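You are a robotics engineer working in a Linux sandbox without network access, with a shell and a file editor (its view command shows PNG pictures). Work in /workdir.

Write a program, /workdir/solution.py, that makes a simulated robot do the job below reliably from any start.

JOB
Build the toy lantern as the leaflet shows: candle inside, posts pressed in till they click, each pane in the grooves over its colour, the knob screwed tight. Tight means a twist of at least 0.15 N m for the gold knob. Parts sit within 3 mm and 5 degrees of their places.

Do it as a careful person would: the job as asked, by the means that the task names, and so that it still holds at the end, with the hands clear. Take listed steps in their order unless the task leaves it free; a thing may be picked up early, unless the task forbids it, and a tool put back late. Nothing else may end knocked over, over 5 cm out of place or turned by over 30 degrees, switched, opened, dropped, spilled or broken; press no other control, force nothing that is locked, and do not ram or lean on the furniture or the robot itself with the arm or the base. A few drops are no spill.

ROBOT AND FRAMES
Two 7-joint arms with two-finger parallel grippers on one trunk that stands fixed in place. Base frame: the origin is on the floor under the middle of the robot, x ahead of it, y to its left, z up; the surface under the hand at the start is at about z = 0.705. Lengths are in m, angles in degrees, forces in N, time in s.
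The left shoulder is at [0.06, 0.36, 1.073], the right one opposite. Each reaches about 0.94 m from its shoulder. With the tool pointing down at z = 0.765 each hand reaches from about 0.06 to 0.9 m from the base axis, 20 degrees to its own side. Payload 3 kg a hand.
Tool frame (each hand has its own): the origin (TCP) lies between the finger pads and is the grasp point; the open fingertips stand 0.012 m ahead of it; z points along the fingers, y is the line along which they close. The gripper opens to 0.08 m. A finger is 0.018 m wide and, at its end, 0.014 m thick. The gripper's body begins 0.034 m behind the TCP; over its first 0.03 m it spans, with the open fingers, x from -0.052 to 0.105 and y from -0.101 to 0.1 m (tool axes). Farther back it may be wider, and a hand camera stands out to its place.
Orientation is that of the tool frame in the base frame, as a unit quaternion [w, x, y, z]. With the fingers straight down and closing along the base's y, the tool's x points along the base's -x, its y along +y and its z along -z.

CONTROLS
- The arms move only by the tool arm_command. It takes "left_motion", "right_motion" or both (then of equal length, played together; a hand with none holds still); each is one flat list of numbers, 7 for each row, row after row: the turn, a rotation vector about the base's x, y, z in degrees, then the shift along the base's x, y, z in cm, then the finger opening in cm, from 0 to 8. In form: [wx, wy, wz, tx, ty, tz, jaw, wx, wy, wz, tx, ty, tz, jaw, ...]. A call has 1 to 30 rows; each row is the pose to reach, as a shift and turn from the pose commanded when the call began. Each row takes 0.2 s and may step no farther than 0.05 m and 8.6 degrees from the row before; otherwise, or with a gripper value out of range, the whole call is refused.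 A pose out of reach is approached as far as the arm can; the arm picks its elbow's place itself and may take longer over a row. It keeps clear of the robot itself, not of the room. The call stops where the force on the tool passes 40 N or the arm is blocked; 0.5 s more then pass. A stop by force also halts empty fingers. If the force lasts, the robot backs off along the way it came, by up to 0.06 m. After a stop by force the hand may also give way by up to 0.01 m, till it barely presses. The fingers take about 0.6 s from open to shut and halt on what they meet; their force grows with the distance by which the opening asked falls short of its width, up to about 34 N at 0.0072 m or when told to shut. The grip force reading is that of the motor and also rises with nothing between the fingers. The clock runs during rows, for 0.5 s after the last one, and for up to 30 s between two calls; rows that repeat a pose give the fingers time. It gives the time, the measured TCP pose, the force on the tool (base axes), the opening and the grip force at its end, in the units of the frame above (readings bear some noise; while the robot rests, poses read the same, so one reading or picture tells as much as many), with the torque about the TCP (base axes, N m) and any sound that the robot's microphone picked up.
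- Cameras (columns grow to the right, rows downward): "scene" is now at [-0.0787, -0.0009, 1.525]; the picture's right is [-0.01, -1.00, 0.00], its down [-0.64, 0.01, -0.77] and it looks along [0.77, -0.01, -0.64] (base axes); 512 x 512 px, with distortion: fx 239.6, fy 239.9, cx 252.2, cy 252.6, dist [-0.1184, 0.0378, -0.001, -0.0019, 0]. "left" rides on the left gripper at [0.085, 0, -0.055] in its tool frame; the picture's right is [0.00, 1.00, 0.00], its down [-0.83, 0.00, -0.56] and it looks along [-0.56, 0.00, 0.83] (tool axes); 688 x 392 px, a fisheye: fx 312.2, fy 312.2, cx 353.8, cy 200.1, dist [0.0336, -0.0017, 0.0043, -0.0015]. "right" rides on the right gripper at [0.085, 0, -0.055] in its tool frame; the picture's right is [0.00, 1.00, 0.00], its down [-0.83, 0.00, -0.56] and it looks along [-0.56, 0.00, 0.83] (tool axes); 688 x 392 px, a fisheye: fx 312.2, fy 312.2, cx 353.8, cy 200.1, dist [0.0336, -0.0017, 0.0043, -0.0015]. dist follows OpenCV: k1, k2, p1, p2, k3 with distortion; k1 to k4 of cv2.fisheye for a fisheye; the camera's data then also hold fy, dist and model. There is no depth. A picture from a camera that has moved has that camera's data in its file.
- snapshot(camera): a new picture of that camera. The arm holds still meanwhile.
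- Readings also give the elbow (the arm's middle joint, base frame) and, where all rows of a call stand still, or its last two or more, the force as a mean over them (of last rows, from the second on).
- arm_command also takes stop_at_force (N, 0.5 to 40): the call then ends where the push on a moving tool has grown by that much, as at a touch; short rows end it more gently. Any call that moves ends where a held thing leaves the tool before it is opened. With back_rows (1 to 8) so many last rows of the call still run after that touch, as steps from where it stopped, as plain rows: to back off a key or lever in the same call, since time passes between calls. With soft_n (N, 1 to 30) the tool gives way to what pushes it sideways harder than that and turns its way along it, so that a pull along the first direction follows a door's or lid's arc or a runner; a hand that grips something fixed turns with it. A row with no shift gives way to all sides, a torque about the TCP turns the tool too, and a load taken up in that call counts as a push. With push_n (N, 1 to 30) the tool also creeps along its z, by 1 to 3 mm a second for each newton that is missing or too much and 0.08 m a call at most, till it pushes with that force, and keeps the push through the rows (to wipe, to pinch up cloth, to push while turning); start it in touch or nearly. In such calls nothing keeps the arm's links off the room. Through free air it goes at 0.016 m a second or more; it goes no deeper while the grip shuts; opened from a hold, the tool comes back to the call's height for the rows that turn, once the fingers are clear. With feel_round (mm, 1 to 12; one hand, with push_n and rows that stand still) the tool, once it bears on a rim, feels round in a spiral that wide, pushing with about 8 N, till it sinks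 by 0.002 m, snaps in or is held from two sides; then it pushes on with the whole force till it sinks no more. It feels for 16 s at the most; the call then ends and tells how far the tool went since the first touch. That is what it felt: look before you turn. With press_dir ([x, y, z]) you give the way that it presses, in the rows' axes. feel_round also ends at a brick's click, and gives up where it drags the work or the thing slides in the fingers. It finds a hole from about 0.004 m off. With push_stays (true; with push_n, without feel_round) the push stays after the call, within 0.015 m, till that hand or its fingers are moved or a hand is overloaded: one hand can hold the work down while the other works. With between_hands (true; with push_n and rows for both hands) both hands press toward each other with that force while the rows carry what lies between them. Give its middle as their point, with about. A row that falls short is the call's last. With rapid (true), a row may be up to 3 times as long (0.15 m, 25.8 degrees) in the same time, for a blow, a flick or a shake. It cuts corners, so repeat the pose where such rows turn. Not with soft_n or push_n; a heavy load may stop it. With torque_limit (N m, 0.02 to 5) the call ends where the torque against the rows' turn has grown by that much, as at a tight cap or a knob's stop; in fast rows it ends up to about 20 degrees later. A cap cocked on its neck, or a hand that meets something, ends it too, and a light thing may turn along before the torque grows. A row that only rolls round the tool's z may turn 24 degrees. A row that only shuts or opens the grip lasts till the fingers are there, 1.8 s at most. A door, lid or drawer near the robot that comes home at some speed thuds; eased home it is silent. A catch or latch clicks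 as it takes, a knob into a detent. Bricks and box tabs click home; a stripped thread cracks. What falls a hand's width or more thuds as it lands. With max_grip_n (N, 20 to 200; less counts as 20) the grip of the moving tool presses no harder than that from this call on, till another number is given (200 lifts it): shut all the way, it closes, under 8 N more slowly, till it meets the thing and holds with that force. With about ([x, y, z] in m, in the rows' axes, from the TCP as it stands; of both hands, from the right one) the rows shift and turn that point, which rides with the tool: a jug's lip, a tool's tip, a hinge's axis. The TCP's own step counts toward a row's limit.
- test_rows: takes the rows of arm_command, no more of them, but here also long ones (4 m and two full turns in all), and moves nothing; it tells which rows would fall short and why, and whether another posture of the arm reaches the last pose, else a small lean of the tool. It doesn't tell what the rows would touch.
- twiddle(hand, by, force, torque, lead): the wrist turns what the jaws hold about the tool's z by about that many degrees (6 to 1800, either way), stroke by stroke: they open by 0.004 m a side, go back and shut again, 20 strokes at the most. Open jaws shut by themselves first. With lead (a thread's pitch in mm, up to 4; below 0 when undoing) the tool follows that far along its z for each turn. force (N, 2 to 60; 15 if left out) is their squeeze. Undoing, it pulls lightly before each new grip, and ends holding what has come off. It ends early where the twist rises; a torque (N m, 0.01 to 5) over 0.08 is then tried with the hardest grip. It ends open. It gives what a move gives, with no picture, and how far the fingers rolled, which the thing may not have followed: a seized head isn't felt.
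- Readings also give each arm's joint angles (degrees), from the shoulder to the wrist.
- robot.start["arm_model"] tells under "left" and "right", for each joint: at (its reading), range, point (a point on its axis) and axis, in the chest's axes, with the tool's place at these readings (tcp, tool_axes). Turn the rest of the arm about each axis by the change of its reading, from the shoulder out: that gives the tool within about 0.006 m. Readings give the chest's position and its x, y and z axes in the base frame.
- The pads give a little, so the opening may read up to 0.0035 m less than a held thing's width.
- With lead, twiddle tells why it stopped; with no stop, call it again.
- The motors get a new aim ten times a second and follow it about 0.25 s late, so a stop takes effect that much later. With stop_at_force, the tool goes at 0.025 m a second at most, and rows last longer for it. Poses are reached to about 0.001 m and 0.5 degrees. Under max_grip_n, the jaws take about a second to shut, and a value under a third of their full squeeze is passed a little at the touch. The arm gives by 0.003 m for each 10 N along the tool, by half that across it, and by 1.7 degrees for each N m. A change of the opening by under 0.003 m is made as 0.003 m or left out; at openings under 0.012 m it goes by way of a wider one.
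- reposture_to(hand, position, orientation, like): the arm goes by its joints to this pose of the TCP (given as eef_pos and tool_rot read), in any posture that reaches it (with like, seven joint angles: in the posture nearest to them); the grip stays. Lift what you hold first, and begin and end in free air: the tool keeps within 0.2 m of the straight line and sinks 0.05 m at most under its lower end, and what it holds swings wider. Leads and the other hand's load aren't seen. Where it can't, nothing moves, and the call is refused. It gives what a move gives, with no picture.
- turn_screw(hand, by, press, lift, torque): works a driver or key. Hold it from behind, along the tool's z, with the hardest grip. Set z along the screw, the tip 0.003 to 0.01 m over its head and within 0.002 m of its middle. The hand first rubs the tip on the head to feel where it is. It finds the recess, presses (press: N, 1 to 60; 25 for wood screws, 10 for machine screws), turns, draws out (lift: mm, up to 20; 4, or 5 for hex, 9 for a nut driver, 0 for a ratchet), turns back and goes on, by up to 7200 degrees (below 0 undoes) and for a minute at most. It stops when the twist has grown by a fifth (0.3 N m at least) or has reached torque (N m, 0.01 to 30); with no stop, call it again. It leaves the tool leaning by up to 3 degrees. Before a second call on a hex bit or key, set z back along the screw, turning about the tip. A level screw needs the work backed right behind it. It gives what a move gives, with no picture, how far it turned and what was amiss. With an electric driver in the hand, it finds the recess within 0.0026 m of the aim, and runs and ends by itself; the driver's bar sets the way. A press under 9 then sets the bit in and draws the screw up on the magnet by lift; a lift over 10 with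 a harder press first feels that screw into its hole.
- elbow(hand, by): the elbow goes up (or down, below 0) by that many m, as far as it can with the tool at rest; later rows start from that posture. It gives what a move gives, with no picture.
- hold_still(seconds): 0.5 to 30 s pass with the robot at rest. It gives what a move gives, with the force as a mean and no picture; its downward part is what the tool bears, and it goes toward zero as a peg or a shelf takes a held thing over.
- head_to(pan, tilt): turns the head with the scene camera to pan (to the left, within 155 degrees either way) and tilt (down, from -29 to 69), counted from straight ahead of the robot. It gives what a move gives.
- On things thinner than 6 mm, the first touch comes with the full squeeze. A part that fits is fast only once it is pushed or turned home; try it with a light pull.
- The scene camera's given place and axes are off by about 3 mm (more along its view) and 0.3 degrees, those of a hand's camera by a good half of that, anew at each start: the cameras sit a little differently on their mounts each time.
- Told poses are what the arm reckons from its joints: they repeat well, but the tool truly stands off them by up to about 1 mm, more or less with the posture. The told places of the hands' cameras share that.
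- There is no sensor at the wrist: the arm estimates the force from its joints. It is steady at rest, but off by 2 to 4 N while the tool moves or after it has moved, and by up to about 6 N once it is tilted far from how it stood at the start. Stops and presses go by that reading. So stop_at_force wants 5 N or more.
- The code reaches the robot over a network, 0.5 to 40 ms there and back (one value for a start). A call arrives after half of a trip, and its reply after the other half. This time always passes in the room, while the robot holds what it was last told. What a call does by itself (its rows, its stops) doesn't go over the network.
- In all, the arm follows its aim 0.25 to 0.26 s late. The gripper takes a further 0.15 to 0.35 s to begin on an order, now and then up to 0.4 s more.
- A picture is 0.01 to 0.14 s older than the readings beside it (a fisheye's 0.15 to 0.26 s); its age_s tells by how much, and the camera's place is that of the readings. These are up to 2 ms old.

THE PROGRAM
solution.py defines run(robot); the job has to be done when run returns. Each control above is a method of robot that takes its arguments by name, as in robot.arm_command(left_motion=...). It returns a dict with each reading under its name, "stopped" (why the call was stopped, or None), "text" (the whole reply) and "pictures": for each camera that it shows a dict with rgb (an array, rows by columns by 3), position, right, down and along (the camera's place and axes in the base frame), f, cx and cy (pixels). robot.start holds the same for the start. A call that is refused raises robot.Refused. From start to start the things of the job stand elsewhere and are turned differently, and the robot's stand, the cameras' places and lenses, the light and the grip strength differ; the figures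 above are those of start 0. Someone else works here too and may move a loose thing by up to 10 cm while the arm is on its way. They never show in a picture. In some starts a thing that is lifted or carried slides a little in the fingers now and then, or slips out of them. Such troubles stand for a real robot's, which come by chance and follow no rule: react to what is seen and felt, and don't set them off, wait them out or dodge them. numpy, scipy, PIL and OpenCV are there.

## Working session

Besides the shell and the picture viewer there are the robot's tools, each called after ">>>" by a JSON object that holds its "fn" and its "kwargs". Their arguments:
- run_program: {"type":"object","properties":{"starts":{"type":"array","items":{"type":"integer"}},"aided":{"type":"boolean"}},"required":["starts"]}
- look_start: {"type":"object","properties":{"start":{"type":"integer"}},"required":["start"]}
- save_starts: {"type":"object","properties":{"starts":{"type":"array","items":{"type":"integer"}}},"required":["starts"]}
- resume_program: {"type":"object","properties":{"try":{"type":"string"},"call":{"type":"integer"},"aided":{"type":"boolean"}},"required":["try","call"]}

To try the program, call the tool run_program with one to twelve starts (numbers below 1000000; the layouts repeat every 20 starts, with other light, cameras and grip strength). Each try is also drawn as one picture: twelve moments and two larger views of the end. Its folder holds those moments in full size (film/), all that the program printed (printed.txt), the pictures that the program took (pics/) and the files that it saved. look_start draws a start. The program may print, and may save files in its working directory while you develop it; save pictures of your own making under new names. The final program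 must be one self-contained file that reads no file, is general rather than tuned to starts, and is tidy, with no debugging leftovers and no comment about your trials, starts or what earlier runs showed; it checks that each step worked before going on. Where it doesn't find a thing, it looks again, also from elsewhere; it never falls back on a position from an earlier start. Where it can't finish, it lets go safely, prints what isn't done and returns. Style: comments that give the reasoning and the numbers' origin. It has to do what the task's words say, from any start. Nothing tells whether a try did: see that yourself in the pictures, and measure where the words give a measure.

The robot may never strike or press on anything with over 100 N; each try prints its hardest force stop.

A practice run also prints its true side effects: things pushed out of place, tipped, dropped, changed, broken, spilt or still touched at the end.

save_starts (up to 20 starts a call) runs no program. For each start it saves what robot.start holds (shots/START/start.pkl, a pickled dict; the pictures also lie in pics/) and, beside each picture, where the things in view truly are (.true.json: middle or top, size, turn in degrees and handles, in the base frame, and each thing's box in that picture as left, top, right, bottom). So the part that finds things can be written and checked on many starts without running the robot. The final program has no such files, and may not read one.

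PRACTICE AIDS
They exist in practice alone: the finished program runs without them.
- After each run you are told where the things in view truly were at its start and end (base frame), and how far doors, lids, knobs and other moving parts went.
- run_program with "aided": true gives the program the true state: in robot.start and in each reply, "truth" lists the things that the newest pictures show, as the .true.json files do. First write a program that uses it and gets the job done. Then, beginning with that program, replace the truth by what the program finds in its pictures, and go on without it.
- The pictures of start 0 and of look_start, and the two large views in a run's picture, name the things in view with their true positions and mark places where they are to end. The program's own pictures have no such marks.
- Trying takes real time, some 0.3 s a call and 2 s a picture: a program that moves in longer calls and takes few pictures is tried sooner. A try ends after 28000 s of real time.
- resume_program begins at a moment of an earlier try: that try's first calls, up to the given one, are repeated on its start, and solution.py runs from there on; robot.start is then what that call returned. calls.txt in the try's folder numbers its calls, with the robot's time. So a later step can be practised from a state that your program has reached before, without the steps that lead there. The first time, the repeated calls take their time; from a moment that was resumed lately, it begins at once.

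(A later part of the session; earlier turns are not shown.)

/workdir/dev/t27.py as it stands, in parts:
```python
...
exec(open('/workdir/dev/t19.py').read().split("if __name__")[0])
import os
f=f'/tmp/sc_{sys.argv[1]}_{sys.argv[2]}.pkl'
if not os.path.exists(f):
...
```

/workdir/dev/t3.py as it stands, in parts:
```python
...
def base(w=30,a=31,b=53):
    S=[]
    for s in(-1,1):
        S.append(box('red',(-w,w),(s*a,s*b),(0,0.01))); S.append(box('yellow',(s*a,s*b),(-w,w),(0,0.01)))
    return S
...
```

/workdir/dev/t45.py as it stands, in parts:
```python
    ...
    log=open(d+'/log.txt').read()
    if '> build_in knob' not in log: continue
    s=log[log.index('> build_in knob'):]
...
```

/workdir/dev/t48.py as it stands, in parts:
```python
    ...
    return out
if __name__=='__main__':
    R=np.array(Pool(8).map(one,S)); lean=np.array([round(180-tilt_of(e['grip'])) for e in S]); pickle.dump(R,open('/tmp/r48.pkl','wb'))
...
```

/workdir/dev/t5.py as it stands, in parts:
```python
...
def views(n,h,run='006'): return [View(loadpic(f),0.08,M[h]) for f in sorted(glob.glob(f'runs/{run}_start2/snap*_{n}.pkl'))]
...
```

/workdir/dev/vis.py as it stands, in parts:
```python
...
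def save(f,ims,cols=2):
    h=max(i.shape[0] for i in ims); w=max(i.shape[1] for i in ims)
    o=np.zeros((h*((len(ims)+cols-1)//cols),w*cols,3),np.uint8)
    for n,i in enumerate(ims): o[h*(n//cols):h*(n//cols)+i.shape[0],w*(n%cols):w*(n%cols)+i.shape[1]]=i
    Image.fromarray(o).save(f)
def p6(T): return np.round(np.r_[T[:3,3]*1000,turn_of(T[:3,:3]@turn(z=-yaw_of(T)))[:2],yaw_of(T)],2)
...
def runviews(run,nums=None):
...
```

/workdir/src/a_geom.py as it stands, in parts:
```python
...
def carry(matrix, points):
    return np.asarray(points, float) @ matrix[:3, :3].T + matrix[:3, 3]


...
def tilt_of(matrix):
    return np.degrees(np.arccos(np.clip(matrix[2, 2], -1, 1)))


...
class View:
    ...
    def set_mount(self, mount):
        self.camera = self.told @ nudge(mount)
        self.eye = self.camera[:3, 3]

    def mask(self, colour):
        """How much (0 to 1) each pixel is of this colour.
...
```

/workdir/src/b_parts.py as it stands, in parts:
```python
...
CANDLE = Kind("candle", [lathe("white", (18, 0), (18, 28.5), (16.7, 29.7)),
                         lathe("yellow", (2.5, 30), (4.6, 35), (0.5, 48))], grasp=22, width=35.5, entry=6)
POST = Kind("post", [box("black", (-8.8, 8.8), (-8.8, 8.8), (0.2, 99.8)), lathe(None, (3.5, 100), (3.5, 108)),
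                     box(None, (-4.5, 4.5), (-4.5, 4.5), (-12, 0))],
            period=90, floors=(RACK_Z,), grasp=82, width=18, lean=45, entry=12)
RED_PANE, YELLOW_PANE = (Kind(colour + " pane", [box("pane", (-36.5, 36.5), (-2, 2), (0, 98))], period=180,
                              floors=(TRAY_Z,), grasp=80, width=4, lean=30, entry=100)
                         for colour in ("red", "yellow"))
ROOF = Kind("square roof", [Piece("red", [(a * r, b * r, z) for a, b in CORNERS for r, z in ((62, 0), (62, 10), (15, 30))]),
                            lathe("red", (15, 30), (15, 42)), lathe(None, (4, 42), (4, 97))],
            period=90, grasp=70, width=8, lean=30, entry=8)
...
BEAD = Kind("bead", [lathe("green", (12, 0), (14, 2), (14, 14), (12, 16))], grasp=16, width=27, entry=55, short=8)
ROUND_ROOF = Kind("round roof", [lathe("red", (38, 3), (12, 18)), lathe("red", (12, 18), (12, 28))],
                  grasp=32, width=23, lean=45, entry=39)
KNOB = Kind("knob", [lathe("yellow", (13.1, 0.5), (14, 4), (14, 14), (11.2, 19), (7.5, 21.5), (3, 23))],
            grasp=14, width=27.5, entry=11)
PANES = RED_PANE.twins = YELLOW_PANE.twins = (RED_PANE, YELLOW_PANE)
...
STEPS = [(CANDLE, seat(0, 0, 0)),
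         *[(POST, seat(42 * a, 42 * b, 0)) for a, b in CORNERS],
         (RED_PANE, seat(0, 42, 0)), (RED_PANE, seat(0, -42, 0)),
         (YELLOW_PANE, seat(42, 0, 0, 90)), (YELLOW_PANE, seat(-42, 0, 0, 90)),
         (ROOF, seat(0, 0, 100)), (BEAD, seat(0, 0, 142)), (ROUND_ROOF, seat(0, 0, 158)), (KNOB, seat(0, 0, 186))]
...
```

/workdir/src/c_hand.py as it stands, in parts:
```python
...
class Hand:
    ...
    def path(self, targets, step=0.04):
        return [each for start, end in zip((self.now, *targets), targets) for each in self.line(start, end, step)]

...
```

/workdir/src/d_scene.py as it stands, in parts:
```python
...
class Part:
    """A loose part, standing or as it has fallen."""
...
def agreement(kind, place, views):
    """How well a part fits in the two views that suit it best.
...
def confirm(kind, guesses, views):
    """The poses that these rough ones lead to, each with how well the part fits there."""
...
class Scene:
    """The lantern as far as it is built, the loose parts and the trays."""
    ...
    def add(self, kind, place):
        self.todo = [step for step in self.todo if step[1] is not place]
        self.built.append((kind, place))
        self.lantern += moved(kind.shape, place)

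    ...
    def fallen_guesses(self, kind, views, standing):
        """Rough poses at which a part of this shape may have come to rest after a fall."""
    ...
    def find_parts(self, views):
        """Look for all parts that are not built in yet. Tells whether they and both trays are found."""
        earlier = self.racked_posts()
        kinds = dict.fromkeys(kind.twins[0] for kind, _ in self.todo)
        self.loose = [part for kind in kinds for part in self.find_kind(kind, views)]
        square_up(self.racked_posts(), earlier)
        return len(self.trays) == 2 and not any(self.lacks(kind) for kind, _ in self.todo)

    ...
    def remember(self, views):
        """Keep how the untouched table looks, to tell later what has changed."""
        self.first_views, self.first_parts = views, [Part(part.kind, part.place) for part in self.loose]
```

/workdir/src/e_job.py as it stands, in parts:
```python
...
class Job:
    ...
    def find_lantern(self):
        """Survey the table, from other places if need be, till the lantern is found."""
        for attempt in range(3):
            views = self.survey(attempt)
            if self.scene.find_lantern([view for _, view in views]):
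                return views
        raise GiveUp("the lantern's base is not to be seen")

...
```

```bash
cd /workdir && cat runs/046_start535/views.txt | awk -F, '{print $1,$2,$NF}' | tr '\n' ' ' | cut -c1-2500; echo; sed -n 380,400p runs/046_start535/log.txt | cut -c1-250; sed -n 503,545p runs/046_start535/log.txt | cut -c1-220; cat dev/t17.py
```

```text
[1  "right"  5] [2  "right"  8] [3  "right"  11] [4  "right"  14] [5  "left"  17] [6  "left"  20] [7  "left"  23] [8  "left"  26] [9  "right"  29] [10  "right"  32] [11  "right"  35] [12  "left"  40] [13  "left"  43] [14  "left"  46] [15  "right"  51] [16  "right"  56] [17  "right"  63] [18  "right"  66] [19  "right"  73] [20  "left"  78] [21  "left"  82] [22  "left"  89] [23  "left"  92] [24  "left"  100] [25  "left"  103] [26  "left"  107] [27  "left"  116] [28  "left"  119] [29  "left"  127] [30  "left"  130] [31  "left"  134] [32  "left"  141] [33  "left"  144] [34  "left"  151] [35  "left"  154] [36  "left"  158] [37  "left"  165] [38  "left"  168] [39  "left"  176] [40  "right"  181] [41  "right"  185] [42  "right"  193] [43  "right"  196] [44  "right"  206] [45  "right"  209] [46  "right"  213] [47  "right"  221] [48  "right"  224] [49  "right"  235] [50  "right"  239] [51  "right"  243] [52  "right"  253] [53  "right"  256] [54  "right"  259] [55  "right"  262] [56  "left"  265] [57  "left"  268] [58  "left"  271] [59  "left"  274] [60  "right"  277] [61  "right"  281] [62  "right"  289] [63  "right"  292] [64  "right"  295] [65  "right"  298] [66  "left"  301] [67  "left"  304] [68  "left"  307] [69  "left"  310] [70  "right"  313] [71  "right"  317] [72  "right"  325] [73  "right"  328] [74  "right"  331] [75  "right"  334] [76  "left"  339] [77  "left"  342] [78  "left"  345] [79  "left"  348] [80  "right"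  353] [81  "right"  357] [82  "right"  364] [83  "right"  367] [84  "right"  377] [85  "right"  380] [86  "right"  383] [87  "right"  386] [88  "right"  389] [89  "left"  392] [90  "left"  395] [91  "left"  398] [92  "left"  401] [93  "right"  404] [94  "right"  407] [95  "right"  410] [96  "right"  413] [97  "left"  418] [98  "left"  421] [99  "left"  424] [100  "left"  427] [101  "right"  432] [102  "right"  435] [103  "right"  438] [104  "right"  441] [105  "left"  446] [106  "left"  449] [107  "left"  452] [108  "left"  455] [109  "right"  460] [110  "right"  463] [111  "right"  466] [112  "right"  469] [113  "left"  472] [114  "left"  475] [115  "left"  478] [116  "left"  481] [117  "right"  484] [118  "right"  487] [119  "right"  490] [120  "right"  493] [121  "left"  498] [122  "left"  501] [123  "left"  504] [124  "left"  507] [125  "right"  512] [126  "right"  515] [127  "right"  518] [128  "right"  521] [129  "left"  526] [130  "left"  529] [131  "left"  532] [132  "left"  535] [133  "right"  540] [134  "right"  543] [135  "right"  5

< grip True 
> lift right 
    c247 t344 r [402.7 -310.1 813.2 0.4 1.7 89.7] F 0.8 1.2 0.4 Tz 0.08 w 3.9   T[0, 0, 30] tilt 2 G 33.9 E 138 J -1 4 9 164 0 13 -82
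> aim right 
    c249 t345 r [402.4 -310.4 947.4 0.4 1.7 89.7] F 0.4 1.5 1.9 Tz -0.06 w 0.0 row 4 (right hand): the held thing left the tool   G 25.8 E 140 J -2 -23 11 163 8 42 -87
    c250 t346 r [402.2 -310.4 947.4 0.4 1.7 89.7] F 1.1 2.2 2.2 Tz -0.06 w 21.9    G 0.2 E 140 J -2 -23 11 163 8 42 -87
> trace right yellow pane 
> survey 
    c252 t350 r [459.8 -119.6 1019.8 0.0 15.3 0.0] F -0.3 1.1 2.3 Tz 0.09 w 80.1    G 0.0 E 139 J -8 -4 36 128 10 69 23
    c255 t352 r [660.0 -119.9 1019.9 -0.1 14.8 -0.0] F 0.0 2.8 1.5 Tz 0.07 w 80.1    G 0.1 E 130 J -4 32 32 84 -10 82 28
    c258 t355 r [659.8 -419.5 1020.9 0.1 15.1 0.1] F 1.3 1.4 2.0 Tz 0.08 w 80.1    G 0.1 E 134 J -26 23 25 95 -10 80 1
    c261 t357 r [460.1 -418.9 1019.4 -0.0 15.1 0.1] F 0.1 1.8 3.1 Tz -0.02 w 80.1    G 0.1 E 140 J -30 -13 22 138 3 69 -11
    c264 t361 l [459.0 120.8 1019.3 0.0 15.1 -0.1] F 0.0 0.3 -0.8 Tz 0.12 w 80.1    G 0.0 E 139 J 0 -4 28 128 9 69 23
    c267 t363 l [660.5 120.0 1020.3 -0.0 14.9 0.4] F 0.0 -0.9 -1.4 Tz 0.19 w 80.1    G 0.1 E 131 J 3 30 23 84 -5 82 26
    c270 t366 l [659.9 420.1 1019.2 -0.1 15.3 -0.0] F 0.2 -1.2 1.4 Tz -0.15 w 80.1    G 0.1 E 134 J -18 22 15 95 -6 79 -1
    c273 t368 l [460.8 419.6 1020.0 0.3 15.1 0.0] F -1.1 -0.2 -0.5 Tz -0.12 w 80.1    G 0.0 E 140 J -21 -13 13 138 0 69 -9
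> find_lantern 
< find_lantern True [504.5 -110.7 728.9 0.0 0.0 -34.8]
> find_parts 
< find_parts False yellow pane[519.5 -310.1 709.8 -0.0 2.6 90.2] red pane[541.3 -140.8 710.0 -0.4 -0.9 68.7] square roof[435.0 -453.4 706.5 0.0 0.0 -0.0] bead[373.6 369.1 705.0 0.0 0.0 0.0] round roof[570.7 -444.7 709.8 0.0 0.0 0.0] knob[408.1 185.0 
> fetch yellow pane 
> survey 
    c379 t559 r [459.1 -119.3 1019.8 0.2 15.2 0.1] F 1.1 0.4 2.3 Tz 0.03 w 79.5    G 0.1 E 139 J -5 -4 33 128 10 69 23
    c382 t562 r [660.3 -119.6 1020.2 -0.2 15.2 0.1] F 3.0 2.2 1.5 Tz -0.02 w 79.5    G 0.0 E 130 J -2 32 29 83 -9 83 27
    c385 t564 r [659.8 -419.3 1020.1 0.3 15.1 0.4] F 0.7 3.2 2.0 Tz 0.18 w 79.5    G 0.1 E 134 J -24 22 22 95 -9 79 0
    c388 t567 r [459.8 -419.0 1019.6 -0.1 15.1 -0.1] F 0.9 1.2 2.7 Tz 0.01 w 79.5    G 0.1 E 140 J -28 -13 19 138 2 69 -10
    c391 t569 l [460.0 119.9 1020.0 0.1 14.8 0.0] F -0.9 -1.1 -1.7 Tz -0.01 w 80.1    G 0.0 E 139 J -14 -4 42 128 10 69 23
    c394 t572 l [660.4 120.2 1020.2 0.2 15.2 0.1] F -0.6 -1.0 1.1 Tz -0.09 w 80.1    G 0.0 E 130 J -8 34 37 83 -13 83 30
    c397 t574 l [660.6 419.8 1019.6 0.1 15.2 0.0] F 0.3 0.1 -0.5 Tz 0.03 w 80.1    G 0.0 E 133 J -31 24 30 95 -12 80 2
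    c400 t577 l [460.0 419.7 1020.1 0.1 15.1 0.0] F -0.5 -2.2 -2.2 Tz -0.09 w 80.1    G 0.0 E 140 J -39 -14 30 138 5 70 -13
> find_lantern 
< find_lantern True [505.2 -111.5 728.9 0.0 0.0 -34.7]
> find_parts 
< find_parts False square roof[434.8 -452.5 709.9 0.0 0.0 0.1] bead[373.5 369.0 704.7 0.0 0.0 0.0] round roof[570.9 -444.7 709.8 0.0 0.0 0.0] knob[407.9 184.9 709.8 0.0 0.0 0.0] trays 2
> survey 
    c403 t604 r [419.8 40.5 1019.9 0.1 15.1 0.3] F 1.9 0.5 2.7 Tz -0.02 w 79.5    G 0.0 E 137 J -2 11 48 116 3 68 45
    c406 t606 r [620.5 40.5 1020.5 0.1 15.1 0.3] F 0.4 0.1 2.6 Tz -0.16 w 79.5    G 0.1 E 126 J 8 43 38 70 -15 86 43
    c409 t609 r [619.8 -259.3 1019.8 0.1 14.9 0.3] F 1.8 0.3 2.5 Tz -0.05 w 79.5    G 0.0 E 135 J -25 18 38 104 -8 76 16
    c412 t611 r [419.9 -259.0 1019.9 0.2 15.1 -0.3] F 1.3 2.1 2.8 Tz -0.04 w 79.5    G 0.0 E 139 J -24 -22 36 143 16 71 2
    c415 t614 r [459.9 -419.3 1020.8 0.2 15.2 0.3] F 1.8 0.9 1.2 Tz 0.11 w 79.5    G 0.1 E 140 J -35 -14 26 138 4 70 -12
    c417 t617 l [420.6 -39.7 1019.6 0.1 15.2 0.0] F 0.1 -1.7 0.0 Tz -0.02 w 80.1    G 0.0 E 137 J -13 15 61 116 -2 68 49
    c420 t619 l [620.3 -39.9 1019.7 0.1 15.2 0.0] F -0.1 -0.8 -0.8 Tz -0.1 w 80.1    G 0.1 E 125 J 4 45 45 70 -20 88 46
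    c423 t622 l [620.4 259.6 1020.5 0.1 15.1 0.3] F -0.8 -0.7 -0.7 Tz -0.08 w 80.1    G 0.0 E 135 J -32 21 46 104 -12 77 19
    c426 t624 l [419.7 260.4 1019.7 0.1 14.9 0.4] F 0.0 -1.3 -0.8 Tz 0.08 w 80.1    G 0.1 E 138 J -33 -26 45 143 20 72 -2
> find_lantern 
< find_lantern True [505.1 -111.5 728.8 0.0 0.0 -34.8]
> find_parts 
< find_parts False square roof[435.6 -457.2 705.6 0.0 0.0 -0.2] bead[373.3 369.4 704.9 0.0 0.0 0.0] round roof[570.0 -444.8 709.9 0.0 0.0 0.0] knob[408.1 184.9 710.1 0.0 0.0 0.0] trays 2
> survey 
    c429 t657 l [460.4 418.8 1020.8 0.0 14.9 -0.4] F -0.3 -1.2 -1.7 Tz -0.11 w 80.1    G 0.0 E 140 J -46 -16 37 138 7 70 -15
    c431 t661 r [519.7 -40.2 1019.9 -0.1 14.8 -0.0] F 1.0 2.8 2.1 Tz 0.04 w 79.5    G 0.0 E 136 J -12 17 49 109 -5 72 38
    c434 t663 r [720.4 -39.6 1019.9 0.1 15.3 0.1] F -0.2 3.5 2.0 Tz 0.15 w 79.5    G 0.1 E 117 J 13 61 33 33 -20 103 31
    c437 t666 r [720.0 -339.2 1020.3 0.1 15.2 0.0] F -0.6 1.9 1.0 Tz 0.17 w 79.5    G 0.0 E 128 J -23 38 36 76 -18 88 12
    c440 t668 r [520.0 -339.6 1019.4 0.0 15.1 0.0] F 1.3 1.8 1.6 Tz 0.09 w 79.5    G 0.1 E 139 J -37 -4 39 128 3 70 0
    c443 t669 r [459.9 -418.6 1020.5 0.1 14.9 0.0] F 1.4 2.2 2.9 Tz 0.02 w 79.5    G 0.1 E 140 J -43 -15 34 138 6 70 -14
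    c445 t673 l [520.0 40.3 1019.7 -0.3 15.2 0.3] F 1.1 -1.0 -0.6 Tz -0.16 w 80.1    G 0.1 E 135 J -20 21 58 109 -9 72 42
    c448 t676 l [719.3 40.9 1019.8 0.3 15.2 0.0] F -0.6 -1.1 -0.4 Tz -0.13 w 80.1    G 0.0 E 117 J 11 61 38 35 -25 103 33
    c451 t678 l [720.8 339.7 1020.2 0.2 15.2 0.0] F 0.4 -1.7 -0.5 Tz -0.08 w 80.1    G 0.1 E 128 J -28 40 42 76 -23 89 15
    c454 t681 l [520.6 340.3 1019.8 0.1 15.1 0.1] F 0.5 -0.1 0.1 Tz 0.02 w 80.1    G 0.0 E 139 J -50 -5 51 127 4 70 -1
> find_lantern 
< find_lantern True [505.2 -111.3 728.8 0.0 0.0 -34.9]
> find_parts 
< find_parts False square roof[434.2 -454.1 706.7 0.0 0.0 -0.2] bead[373.6 369.4 705.0 0.0 0.0 0.0] round roof[570.5 -444.5 709.7 0.0 0.0 0.0] knob[408.1 185.3 710.0 0.0 0.0 0.0] trays 2
> survey 
# offline: find dropped parts in the survey views of forced-drop runs
exec(open('/workdir/dev/vis.py').read())
import time,base64
TN={'candle':'toy candle','post':'lantern post','red pane':'red picture pane','yellow pane':'yellow picture pane','square roof':'square lantern roof','bead':'green lantern bead','round roof':'round lantern roof','knob':'gold knob'}
ims=[]
for d in [d for a in sys.argv[1:] for d in sorted(glob.glob(f'/workdir/runs/{a}*'))]:
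    E=json.load(open(d+'/final_truth.json')); ns=[n for n,_ in E][:8]
    V=list(runviews(d,ns).values())
    T={}
    for n,t in E:
        for o in t or []:
            if o['name'] in TN.values() and o['centre'][2]>.6: T[(o['name'],tuple(round(c,2) for c in o['centre']))]=o
    sc=Scene(); sc.first_views=list(runviews(d,range(1,9)).values()); M={json.loads(l)[1]:json.loads(l)[3] for l in open(d+'/views.txt')}; [v.set_mount(np.array(M['right' if i<4 else 'left'])) for i,v in enumerate(sc.first_views)]; fv=sc.first_views; sc.first_views=[]; sc.find_lantern(fv); sc.find_parts(fv); sc.remember(fv); t0=time.time(); ok=sc.find_lantern(V); sc.find_parts(V); print('==',d[-12:],ok,round(time.time()-t0,1),'s')
    for p in sc.loose:
        pts=p.kind.points; c=carry(p.place,(pts.min(0)+pts.max(0))/2)
        c_=[(np.linalg.norm(np.array(o['centre'])-c),k) for k,o in T.items() if o['name']==TN[p.kind.name]]
        e,k=min(c_) if c_ else (9,None)
        o=T.pop(k) if e<.03 else None
        if o is None or e>.003 or abs(o['tilt']-tilt_of(p.place))>4 or not p.upright():
            seen=showing(V,p.kind.shape,p.place)
            extra=f"stubs {stubs_fit(p.place,seen):.1f} vs {stubs_fit(upended(POST,p.place),seen):.1f}" if p.kind is POST and tilt_of(p.place)>60 else ''
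            extra+=f' agree {agreement(p.kind,p.place,V):.2f} first {agreement(p.kind,p.place,sc.first_views):.2f}'
            print('  ',p.kind.name,np.round(c*1000),'tilt',round(tilt_of(p.place)),'FALSE' if o is None else f"err {np.round((c-o['centre'])*1000)} true tilt {o['tilt']}",extra)
            v=min(V,key=lambda v:np.linalg.norm(v.project(c)-[344,150]))
            ims.append(overlay(v,[(p.kind.shape,p.place)],size=260,gain=150))
    for o in T.values(): print('   MISSED',o['name'],o['centre'],o['tilt'])
save('/tmp/a.png',ims,6)
```

```bash
cd /workdir && cat > dev/t50.py <<'EOF'
exec(open('/workdir/dev/vis.py').read())
import time
d='/workdir/runs/046_start535'
M={json.loads(l)[1]:json.loads(l)[3] for l in open(d+'/views.txt')}
fv=list(runviews(d,range(1,9)).values()); [v.set_mount(np.array(M['right' if i<4 else 'left'])) for i,v in enumerate(fv)]
sc=Scene(); sc.find_lantern(fv); sc.find_parts(fv); sc.remember(fv)
print([(p.kind.name,p6(p.place)) for p in sc.loose if p.kind in PANES])
for st in STEPS[:8]: sc.add(*st)
V=list(runviews(d,range(85,93)).values())
sc.find_lantern(V); print(p6(sc.base))
g=sc.fallen_guesses(RED_PANE,V,[])
for x in g: print(np.round((x@RED_PANE.middle)[:3,3]*1000), round(tilt_of(x)), np.round(x[:3,1],2))
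r=confirm(RED_PANE,g,V)
for x,s in r: print('R',np.round((x@RED_PANE.middle)[:3,3]*1000), round(tilt_of(x)), np.round(x[:3,1],2), round(s,2), round(agreement(RED_PANE,x,fv),2))
ims=[np.clip(v.rgb**0.8*130,0,255).astype(np.uint8)[::-1,::-1] for v in V[2:4]]
ims+=[np.dstack([(v.mask('pane')*255).astype(np.uint8)]*3)[::-1,::-1] for v in V[2:4]]
save('/tmp/a.png',ims,2)
EOF
python3 dev/t50.py; tail -1 runs/046_start535/truth.txt | cut -c1-100; grep -o '"yellow picture pane", \[0.45[^]]*\], [^]]*\]' runs/046_start535/truth.txt | uniq | tail -3
```

```text
[('red pane', array([ 581.01, -310.83,  710.33,    0.  ,    1.18,   89.99])), ('yellow pane', array([ 520.85, -310.84,  710.04,   -0.01,    1.68,   90.73])), ('yellow pane', array([ 401.38, -310.43,  710.01,   -0.01,    1.4 ,   90.88])), ('red pane', array([ 462.05, -310.78,  710.28,   -0.  ,    0.81,   90.25]))]
[ 505.21 -111.52  728.92    0.      0.    -34.71]
[ 432. -364.  745.] 56 [ 0.83 -0.36  0.42]
[ 440. -356.  793.] 9 [0.99 0.01 0.14]
[ 448. -388.  785.] 6 [ 0.03 -1.   -0.07]
[ 456. -356.  745.] 34 [-0.14  0.82 -0.55]
[ 432. -348.  745.] 19 [-0.86  0.42 -0.3 ]
[ 432. -364.  769.] 28 [-0.9  -0.04 -0.44]
[ 464. -356.  729.] 55 [ 0.02  0.57 -0.82]
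[ 504. -124.  825.] 88 [-0.   -0.47  0.88]
[ 424. -364.  793.] 3 [ 0.93 -0.36 -0.03]
[528. -92. 793.] 18 [0.83 0.51 0.23]
[528. -92. 809.] 55 [0.75 0.28 0.59]
[ 448. -372.  793.] 12 [ 0.38 -0.92  0.1 ]
[ 528. -108.  817.] 87 [0.59 0.1  0.8 ]
[ 544. -100.  793.] 9 [0.99 0.01 0.14]
[ 544. -116.  793.] 12 [ 0.96 -0.19  0.21]
[ 528. -124.  801.] 65 [ 0.75 -0.43  0.49]
[ 448. -356.  777.] 57 [-0.44  0.66  0.61]
[ 512. -116.  801.] 43 [-0.32  0.73 -0.61]
[ 504. -108.  817.] 86 [-0.11  0.16  0.98]
[ 456. -372.  753.] 29 [ 0.89  0.31 -0.33]
[ 448. -388.  753.] 6 [ 0.03 -1.   -0.07]
[ 536. -108.  777.] 17 [ 0.96 -0.21 -0.19]
[ 544. -140.  777.] 14 [ 0.91 -0.4   0.15]
[ 432. -348.  769.] 67 [-0.88  0.27 -0.38]
[ 472. -148.  785.] 4 [ 0.33  0.94 -0.01]
R [ 432. -364.  745.] 56 [ 0.83 -0.36  0.42] 0.09 0.0
R [ 439. -367.  777.] 18 [ 0.95 -0.23 -0.21] 0.09 0.0
R [ 440. -387.  789.] 16 [ 0.3  -0.95  0.  ] 0.15 0.26
R [ 445. -359.  753.] 26 [ 0.03  0.9  -0.44] 0.26 0.15
R [ 432. -344.  766.] 16 [-0.77  0.6  -0.21] 0.11 0.18
R [ 424. -366.  771.] 26 [-0.94  0.09 -0.33] 0.19 0.0
R [ 464. -356.  729.] 55 [ 0.02  0.57 -0.82] 0.21 0.03
R [ 505. -121.  825.] 76 [ 0.13 -0.46  0.88] 0.24 0.09
R [ 423. -360.  795.] 5 [ 0.87 -0.49 -0.08] 0.01 0.11
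R [527. -85. 799.] 19 [0.63 0.71 0.33] 0.43 0.25
R [ 528. -106.  809.] 51 [0.75 0.35 0.56] 0.22 0.2
R [ 440. -379.  820.] 26 [ 0.1  -0.91  0.4 ] 0.22 0.21
R [ 530. -106.  815.] 87 [0.55 0.1  0.83] 0.29 0.11
R [ 544. -113.  788.] 7 [ 0.99 -0.07  0.12] 0.27 0.21
R [ 544. -120.  782.] 16 [ 0.97 -0.2   0.16] 0.25 0.17
R [ 520. -125.  707.] 90 [0. 0. 1.] 0.23 0.26
R [ 452. -358.  765.] 56 [-0.23  0.64  0.73] 0.27 0.05
R [ 518. -128.  808.] 56 [-0.1   0.59 -0.8 ] 0.33 0.1
R [ 509. -110.  707.] 90 [0. 0. 1.] 0.11 0.19
R [ 467. -375.  768.] 37 [ 0.93  0.33 -0.16] 0.02 0.13
R [ 442. -393.  777.] 18 [ 0.1  -0.99 -0.13] 0.06 0.2
R [ 540. -124.  779.] 12 [ 0.86 -0.5  -0.12] 0.5 0.19
R [ 541. -140.  775.] 8 [ 0.85 -0.52  0.09] 0.65 0.45
R [ 447. -360.  707.] 90 [0. 0. 1.] 0.18 0.15
R [ 482. -152.  778.] 6 [ 0.58  0.81 -0.09] 0.6 0.46
[699, [["lantern base", [0.505, -0.111, 0.72], -35.0, 0], ["toy candle", [0.505, -0.112, 0.753], -15
"yellow picture pane", [0.458, -0.352, 0.727], -91.0, 91]
"yellow picture pane", [0.458, -0.353, 0.725], -90.0, 90]
```

View /tmp/a.png

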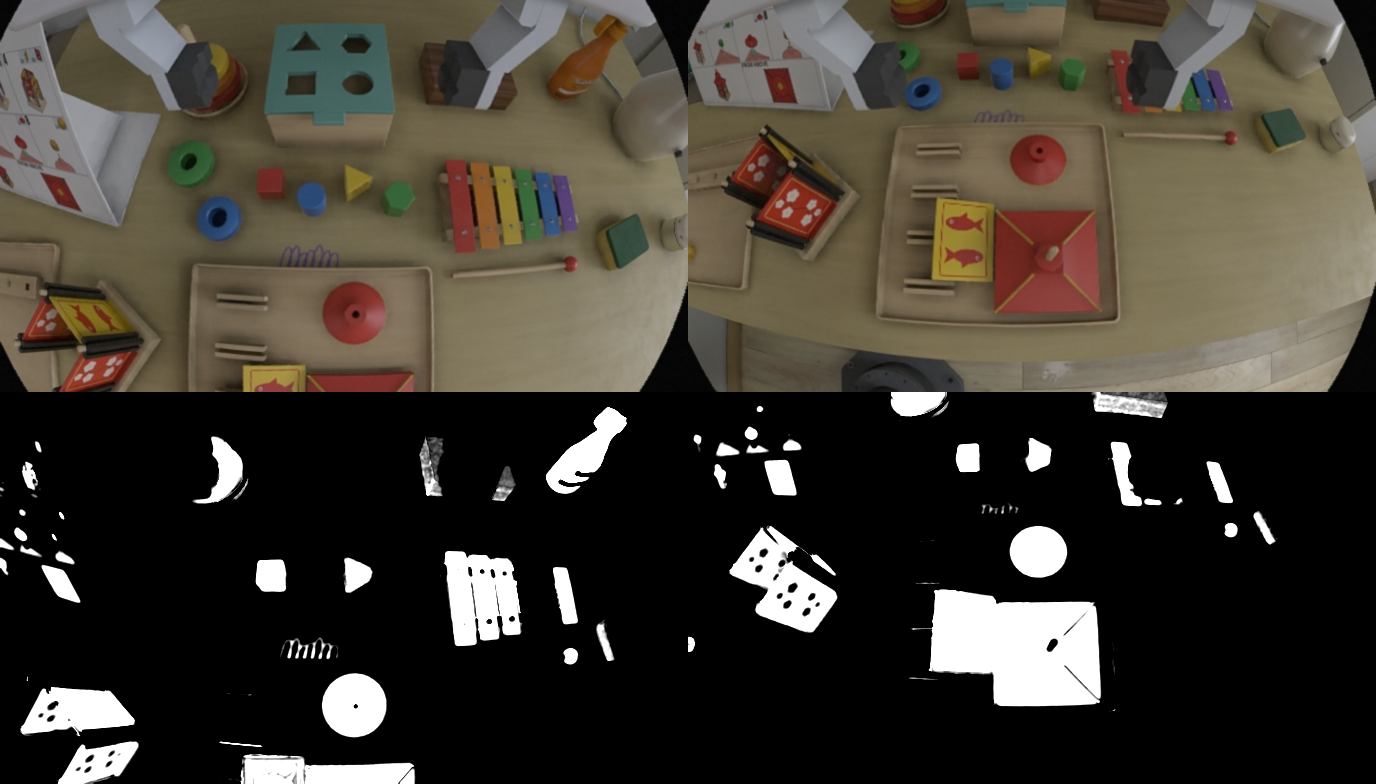

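```bash
cd /workdir && cat dev/e10.py; for d in runs/0{2,3,4}*; do n=$(grep -c "^> find_parts" $d/log.txt 2>/dev/null); t=$(test -f $d/truth.txt && echo T); s=$(test -f $d/states.txt && echo S); if [ "${n:-0}" -gt 1 ]; then echo -n "$(basename $d):$n$t$s "; fi; done; nproc; du -sh runs
```

```text
# whole job with forced drops (each step with chance CHANCE[kind], once)
import random
CHANCE = {'candle': .6, 'post': .4, 'red pane': .45, 'yellow pane': .45, 'square roof': .15, 'bead': .3, 'round roof': .4, 'knob': .4}
_aim2 = Job.aim
_seen, _rng = set(), []
def _aim_drop(job, hand, place):
    if not _rng: _rng.append(random.Random(int(abs(job.scene.base[0, 3]) * 1e7)))
    rng = _rng[0]
    if id(place) not in _seen:
        _seen.add(id(place))
        if rng.random() < CHANCE[hand.holds.kind.name]:
            other = job.hands[hand is job.hands[0]]; job.park(other)
            target = job.scene.base @ place @ inverse(hand.grip)
            z = job.cruise(hand, hand.now)
            way = [at_height(hand.now, z), hand.eased(at_height(pose(target[:3, 3], hand.now[:3, :3]), z))]
            poses = hand.line(hand.now, way[0], 0.04); up = len(poses); poses += hand.line(way[0], way[1], 0.04)
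            k = rng.randrange(2, up + 3) if rng.random() < 0.7 else rng.randrange(2, len(poses))
            poses = poses[:k + 4][:30]
            rows = []
            for i, each in enumerate(poses):
                rows += [*turn_of(each[:3, :3] @ hand.now[:3, :3].T), *(100 * (each[:3, 3] - hand.now[:3, 3])), 100 * min(hand.width + 0.008, 0.08) if i >= k - 1 else 0]
            LOG('DROP', hand.holds.kind.name, 'at row', k, 'of', up)
            hand.take_in(hand.robot.arm_command(**{hand.name + '_motion': [round(float(v), 4) for v in rows]}))
            hand.set_jaw(0)
    return _aim2(job, hand, place)
Job.aim = _aim_drop
020_start44:6TS 020_start46:2TS 020_start47:3TS 020_start49:2TS 020_start56:6TS 022_start103:8TS 022_start116:8TS 023_start101:8TS 023_start116:2TS 024_start102:4TS 024_start119:2TS 027_start220:10TS 027_start222:14TS 027_start225:13TS 027_start228:7TS 028_start304:2TS 028_start306:8TS 028_start312:9TS 029_start328:2TS 029_start337:10TS 029_start338:2TS 029_start339:2TS 030_start337:2TS 031_start240:4TS 031_start243:13TS 031_start246:21TS 031_start249:8TS 031_start252:12TS 031_start257:14TS 035_start401:2TS 035_start407:8TS 035_start417:5TS 035_start419:2TS 036_start425:2TS 036_start434:2TS 036_start437:4TS 036_start438:3TS 036_start447:2TS 037_start437:2TS 039_start511:2TS 039_start512:2TS 039_start514:2TS 039_start517:3TS 039_start518:2TS 039_start519:14TS 044_start521:4TS 044_start524:20TS 044_start529:2TS 046_start534:2TS 046_start535:16TS 046_start536:2TS 046_start537:3TS 046_start539:2TS 2
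4.8G	runs
```

```bash
cd /workdir && cat > dev/t51.py <<'EOF'
# regression set for re-surveys: python3 dev/t51.py OUT [filter]
exec(open('/workdir/dev/vis.py').read())
import time,base64,re
TN={'candle':'toy candle','post':'lantern post','red pane':'red picture pane','yellow pane':'yellow picture pane','square roof':'square lantern roof','bead':'green lantern bead','round roof':'round lantern roof','knob':'gold knob'}
KN={k.name:k for k in (CANDLE, POST, RED_PANE, YELLOW_PANE, ROOF, BEAD, ROUND_ROOF, KNOB)}
def cases(d):
    views=[json.loads(l) for l in open(d+'/views.txt')]
    truth=[json.loads(l) for l in open(d+'/truth.txt')]
    states=[(int(l.split()[0]),pickle.loads(base64.b64decode(l.split()[2]))) for l in open(d+'/states.txt')]
    call=0; start=None; out=[]; began=False
    for l in open(d+'/log.txt'):
        m=re.match(r'    c(\d+) ',l)
        if m: call=int(m[1])
        if l.startswith('> build_in'): began=True
        if l.startswith('> survey'): start=call
        if l.startswith('> find_parts') and began and len(views[0])>4:
            ns=[v[0] for v in views if start<v[4]<=call+1]
            T={}
            for c,t in truth:
                if start+2<c<=call+1:
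                    for o in t:
                        if o[0] in TN.values() and o[1][2]>.6:
                            for k in [k for k in T if k[0]==o[0] and np.linalg.norm(np.subtract(k[1],o[1]))<.004]: del T[k]
                            T[(o[0],tuple(o[1]))]=o
            st=[s for c,s in states if c<=start][-1]
            out.append((ns,list(T.values()),st))
    return views,out
def first_scene(d,views):
    M={v[1]:v[3] for v in views}
    fv=list(runviews(d,range(1,9)).values()); [v.set_mount(np.array(M[views[i][1]])) for i,v in enumerate(fv)]
    sc=Scene(); sc.find_lantern(fv); sc.find_parts(fv); sc.remember(fv); return sc
if __name__=='__main__':
  tot=np.zeros(3,int); ims=[]
  for d in [d for a in sys.argv[1:] for d in sorted(glob.glob(f'/workdir/runs/{a}*'))]:
    if not os.path.exists(d+'/truth.txt') or '> begin' not in open(d+'/log.txt').read(): continue
    views,cs=cases(d); s0=None; seen={}
    for ns,T,st in cs:
        if len(ns)<4: continue
        built=range(st['built']) if isinstance(st['built'],int) else st['built']
        key=(len(built),tuple(sorted((o[0],round(o[1][0],2),round(o[1][1],2)) for o in T if o[3]>10)))
        seen[key]=seen.get(key,0)+1
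        if seen[key]>2 or not key[1] and seen[key]>1: continue
        s0=s0 or first_scene(d,views)
        sc=Scene(); sc.first_views,sc.first_parts,sc.trays,sc.base=s0.first_views,s0.first_parts,s0.trays,st['base']
        for i in built: sc.add(*STEPS[i])
        sc.loose=[Part(KN[n],p) for n,p in st['loose']]
        V=list(runviews(d,ns).values()); t0=time.time(); ok=sc.find_lantern(V); sc.find_parts(V); dt=time.time()-t0
        T=list(T)
        for k,p in sc.built:
            c=carry(sc.base@p,(k.points.min(0)+k.points.max(0))/2)
            c_=[(np.linalg.norm(np.array(o[1])-c),i) for i,o in enumerate(T) if o[0]==TN[k.name]]
            if c_ and min(c_)[0]<.02: T.pop(min(c_)[1])
        msg=[]
        for p in sc.loose:
            pts=p.kind.points; c=carry(p.place,(pts.min(0)+pts.max(0))/2)
            c_=[(np.linalg.norm(np.array(o[1])-c),i) for i,o in enumerate(T) if o[0]==TN[p.kind.name]]
            e,k=min(c_) if c_ else (9,None)
            o=T.pop(k) if e<.02 else None
            tl=tilt_of(p.place)
            if o is None: msg.append(f'FALSE {p.kind.name} {np.round(c*1000)} tilt {tl:.0f}'); tot[1]+=1
            elif e>.008 or min(abs(o[3]-tl),abs(180-o[3]-tl))>10: msg.append(f'POOR {p.kind.name} {np.round(c*1000)} err {e*1000:.0f} tilt {tl:.0f}/{o[3]}'); tot[1]+=0
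            elif o[3]>10: tot[0]+=1
        for o in T:
            if any(k.name==[n for n in TN if TN[n]==o[0]][0] for k,_ in sc.todo): msg.append(f'MISSED {o[0]} {o[1]} tilt {o[3]}'); tot[2]+=1
        if msg: print(os.path.basename(d),f'v{ns[0]}-{ns[-1]} built {len(built)} {dt:.0f}s',' | '.join(msg),flush=True)
  print('fallen found, false, missed',tot)
EOF
(time python3 dev/t51.py 028 029 031 > /tmp/r1a.txt) 2>&1 | grep real & (time python3 dev/t51.py 027 035 036 039 044 046 > /tmp/r1b.txt) 2>&1 | grep real; wait; cat /tmp/r1a.txt /tmp/r1b.txt
```

```text
real	0m2.015s
Still running in the background as job /tmp/bash_jobs.1000/c23cd20b1b3f (pid 14718).
```

```bash
cd /workdir && cat /tmp/r1a.txt /tmp/r1b.txt; cat /tmp/bash_jobs.1000/c23cd20b1b3f/stderr; python3 dev/t51.py 028 2>&1 | tail -5; head -2 runs/028_start306/views.txt runs/029_start337/views.txt runs/031_start243/views.txt
```

```text
fallen found, false, missed [0 0 0]
fallen found, false, missed [0 0 0]
==> runs/028_start306/views.txt <==
[1, "right", 0.0801, [0.0, 0.0, 0.0, 0.0, 0.0, 0.0]]
[2, "right", 0.0801, [0.0, 0.0, 0.0, 0.0, 0.0, 0.0]]

==> runs/029_start337/views.txt <==
[1, "right", 0.08, [0.0, 0.0, 0.0, 0.0, 0.0, 0.0]]
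[2, "right", 0.08, [0.0, 0.0, 0.0, 0.0, 0.0, 0.0]]

==> runs/031_start243/views.txt <==
[1, "right", 0.0799, [0.0, 0.0, 0.0, 0.0, 0.0, 0.0]]
[2, "right", 0.0799, [0.0, 0.0, 0.0, 0.0, 0.0, 0.0]]
```

```bash
cd /workdir && sleep 120; cat /tmp/r1b.txt; ps aux | grep t51 | head -3; uptime
```

```text
039_start519 v82-89 built 12 14s MISSED gold knob [0.729, -0.066, 0.926] tilt 0
agent    14879  0.0  0.0   4320  2696 ?        S    16:41   0:00 grep t51
 16:41:15 up 14:50,  0 users,  load average: 1.07, 0.95, 0.61
```

```bash
cd /workdir && cp -r src old/src_049 && cat /tmp/r1b.txt && python3 - <<'EOF'
import re
s=open('dev/t51.py').read()
s=s.replace("""    truth=[json""","""    if len(views[0])==4:
        cs=[int(m[1]) for m in map(re.compile(r'    c(\\d+) ').match,open(d+'/log.txt')) if m]
        gaps=sorted(set(range(1,max(cs)+2))-set(cs))
        views=[v+[g] for v,g in zip(views,gaps)]
    truth=[json""",1)
s=s.replace("exec(open('/workdir/dev/vis.py').read())","import os\nexec(open('/workdir/dev/vis.py').read().replace('/workdir/src/',os.environ.get('SRC','/workdir/src')+'/'))")
s=s.replace("if seen[key]>2 or not key[1] and seen[key]>1: continue","if seen[key]>2 or not key[1] and (seen[key]>1 or os.environ.get('FALLEN')): continue")
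open('dev/t51.py','w').write(s)
EOF
FALLEN=1 SRC=/workdir/old/src_049 nohup python3 dev/t51.py 027 028 029 031 035 > /tmp/r1a.txt 2>&1 &
```

```text
039_start519 v82-89 built 12 14s MISSED gold knob [0.729, -0.066, 0.926] tilt 0
044_start521 v48-56 built 3 39s MISSED lantern post [0.705, 0.198, 0.772] tilt 34 | MISSED lantern post [0.704, 0.159, 0.775] tilt 11
```

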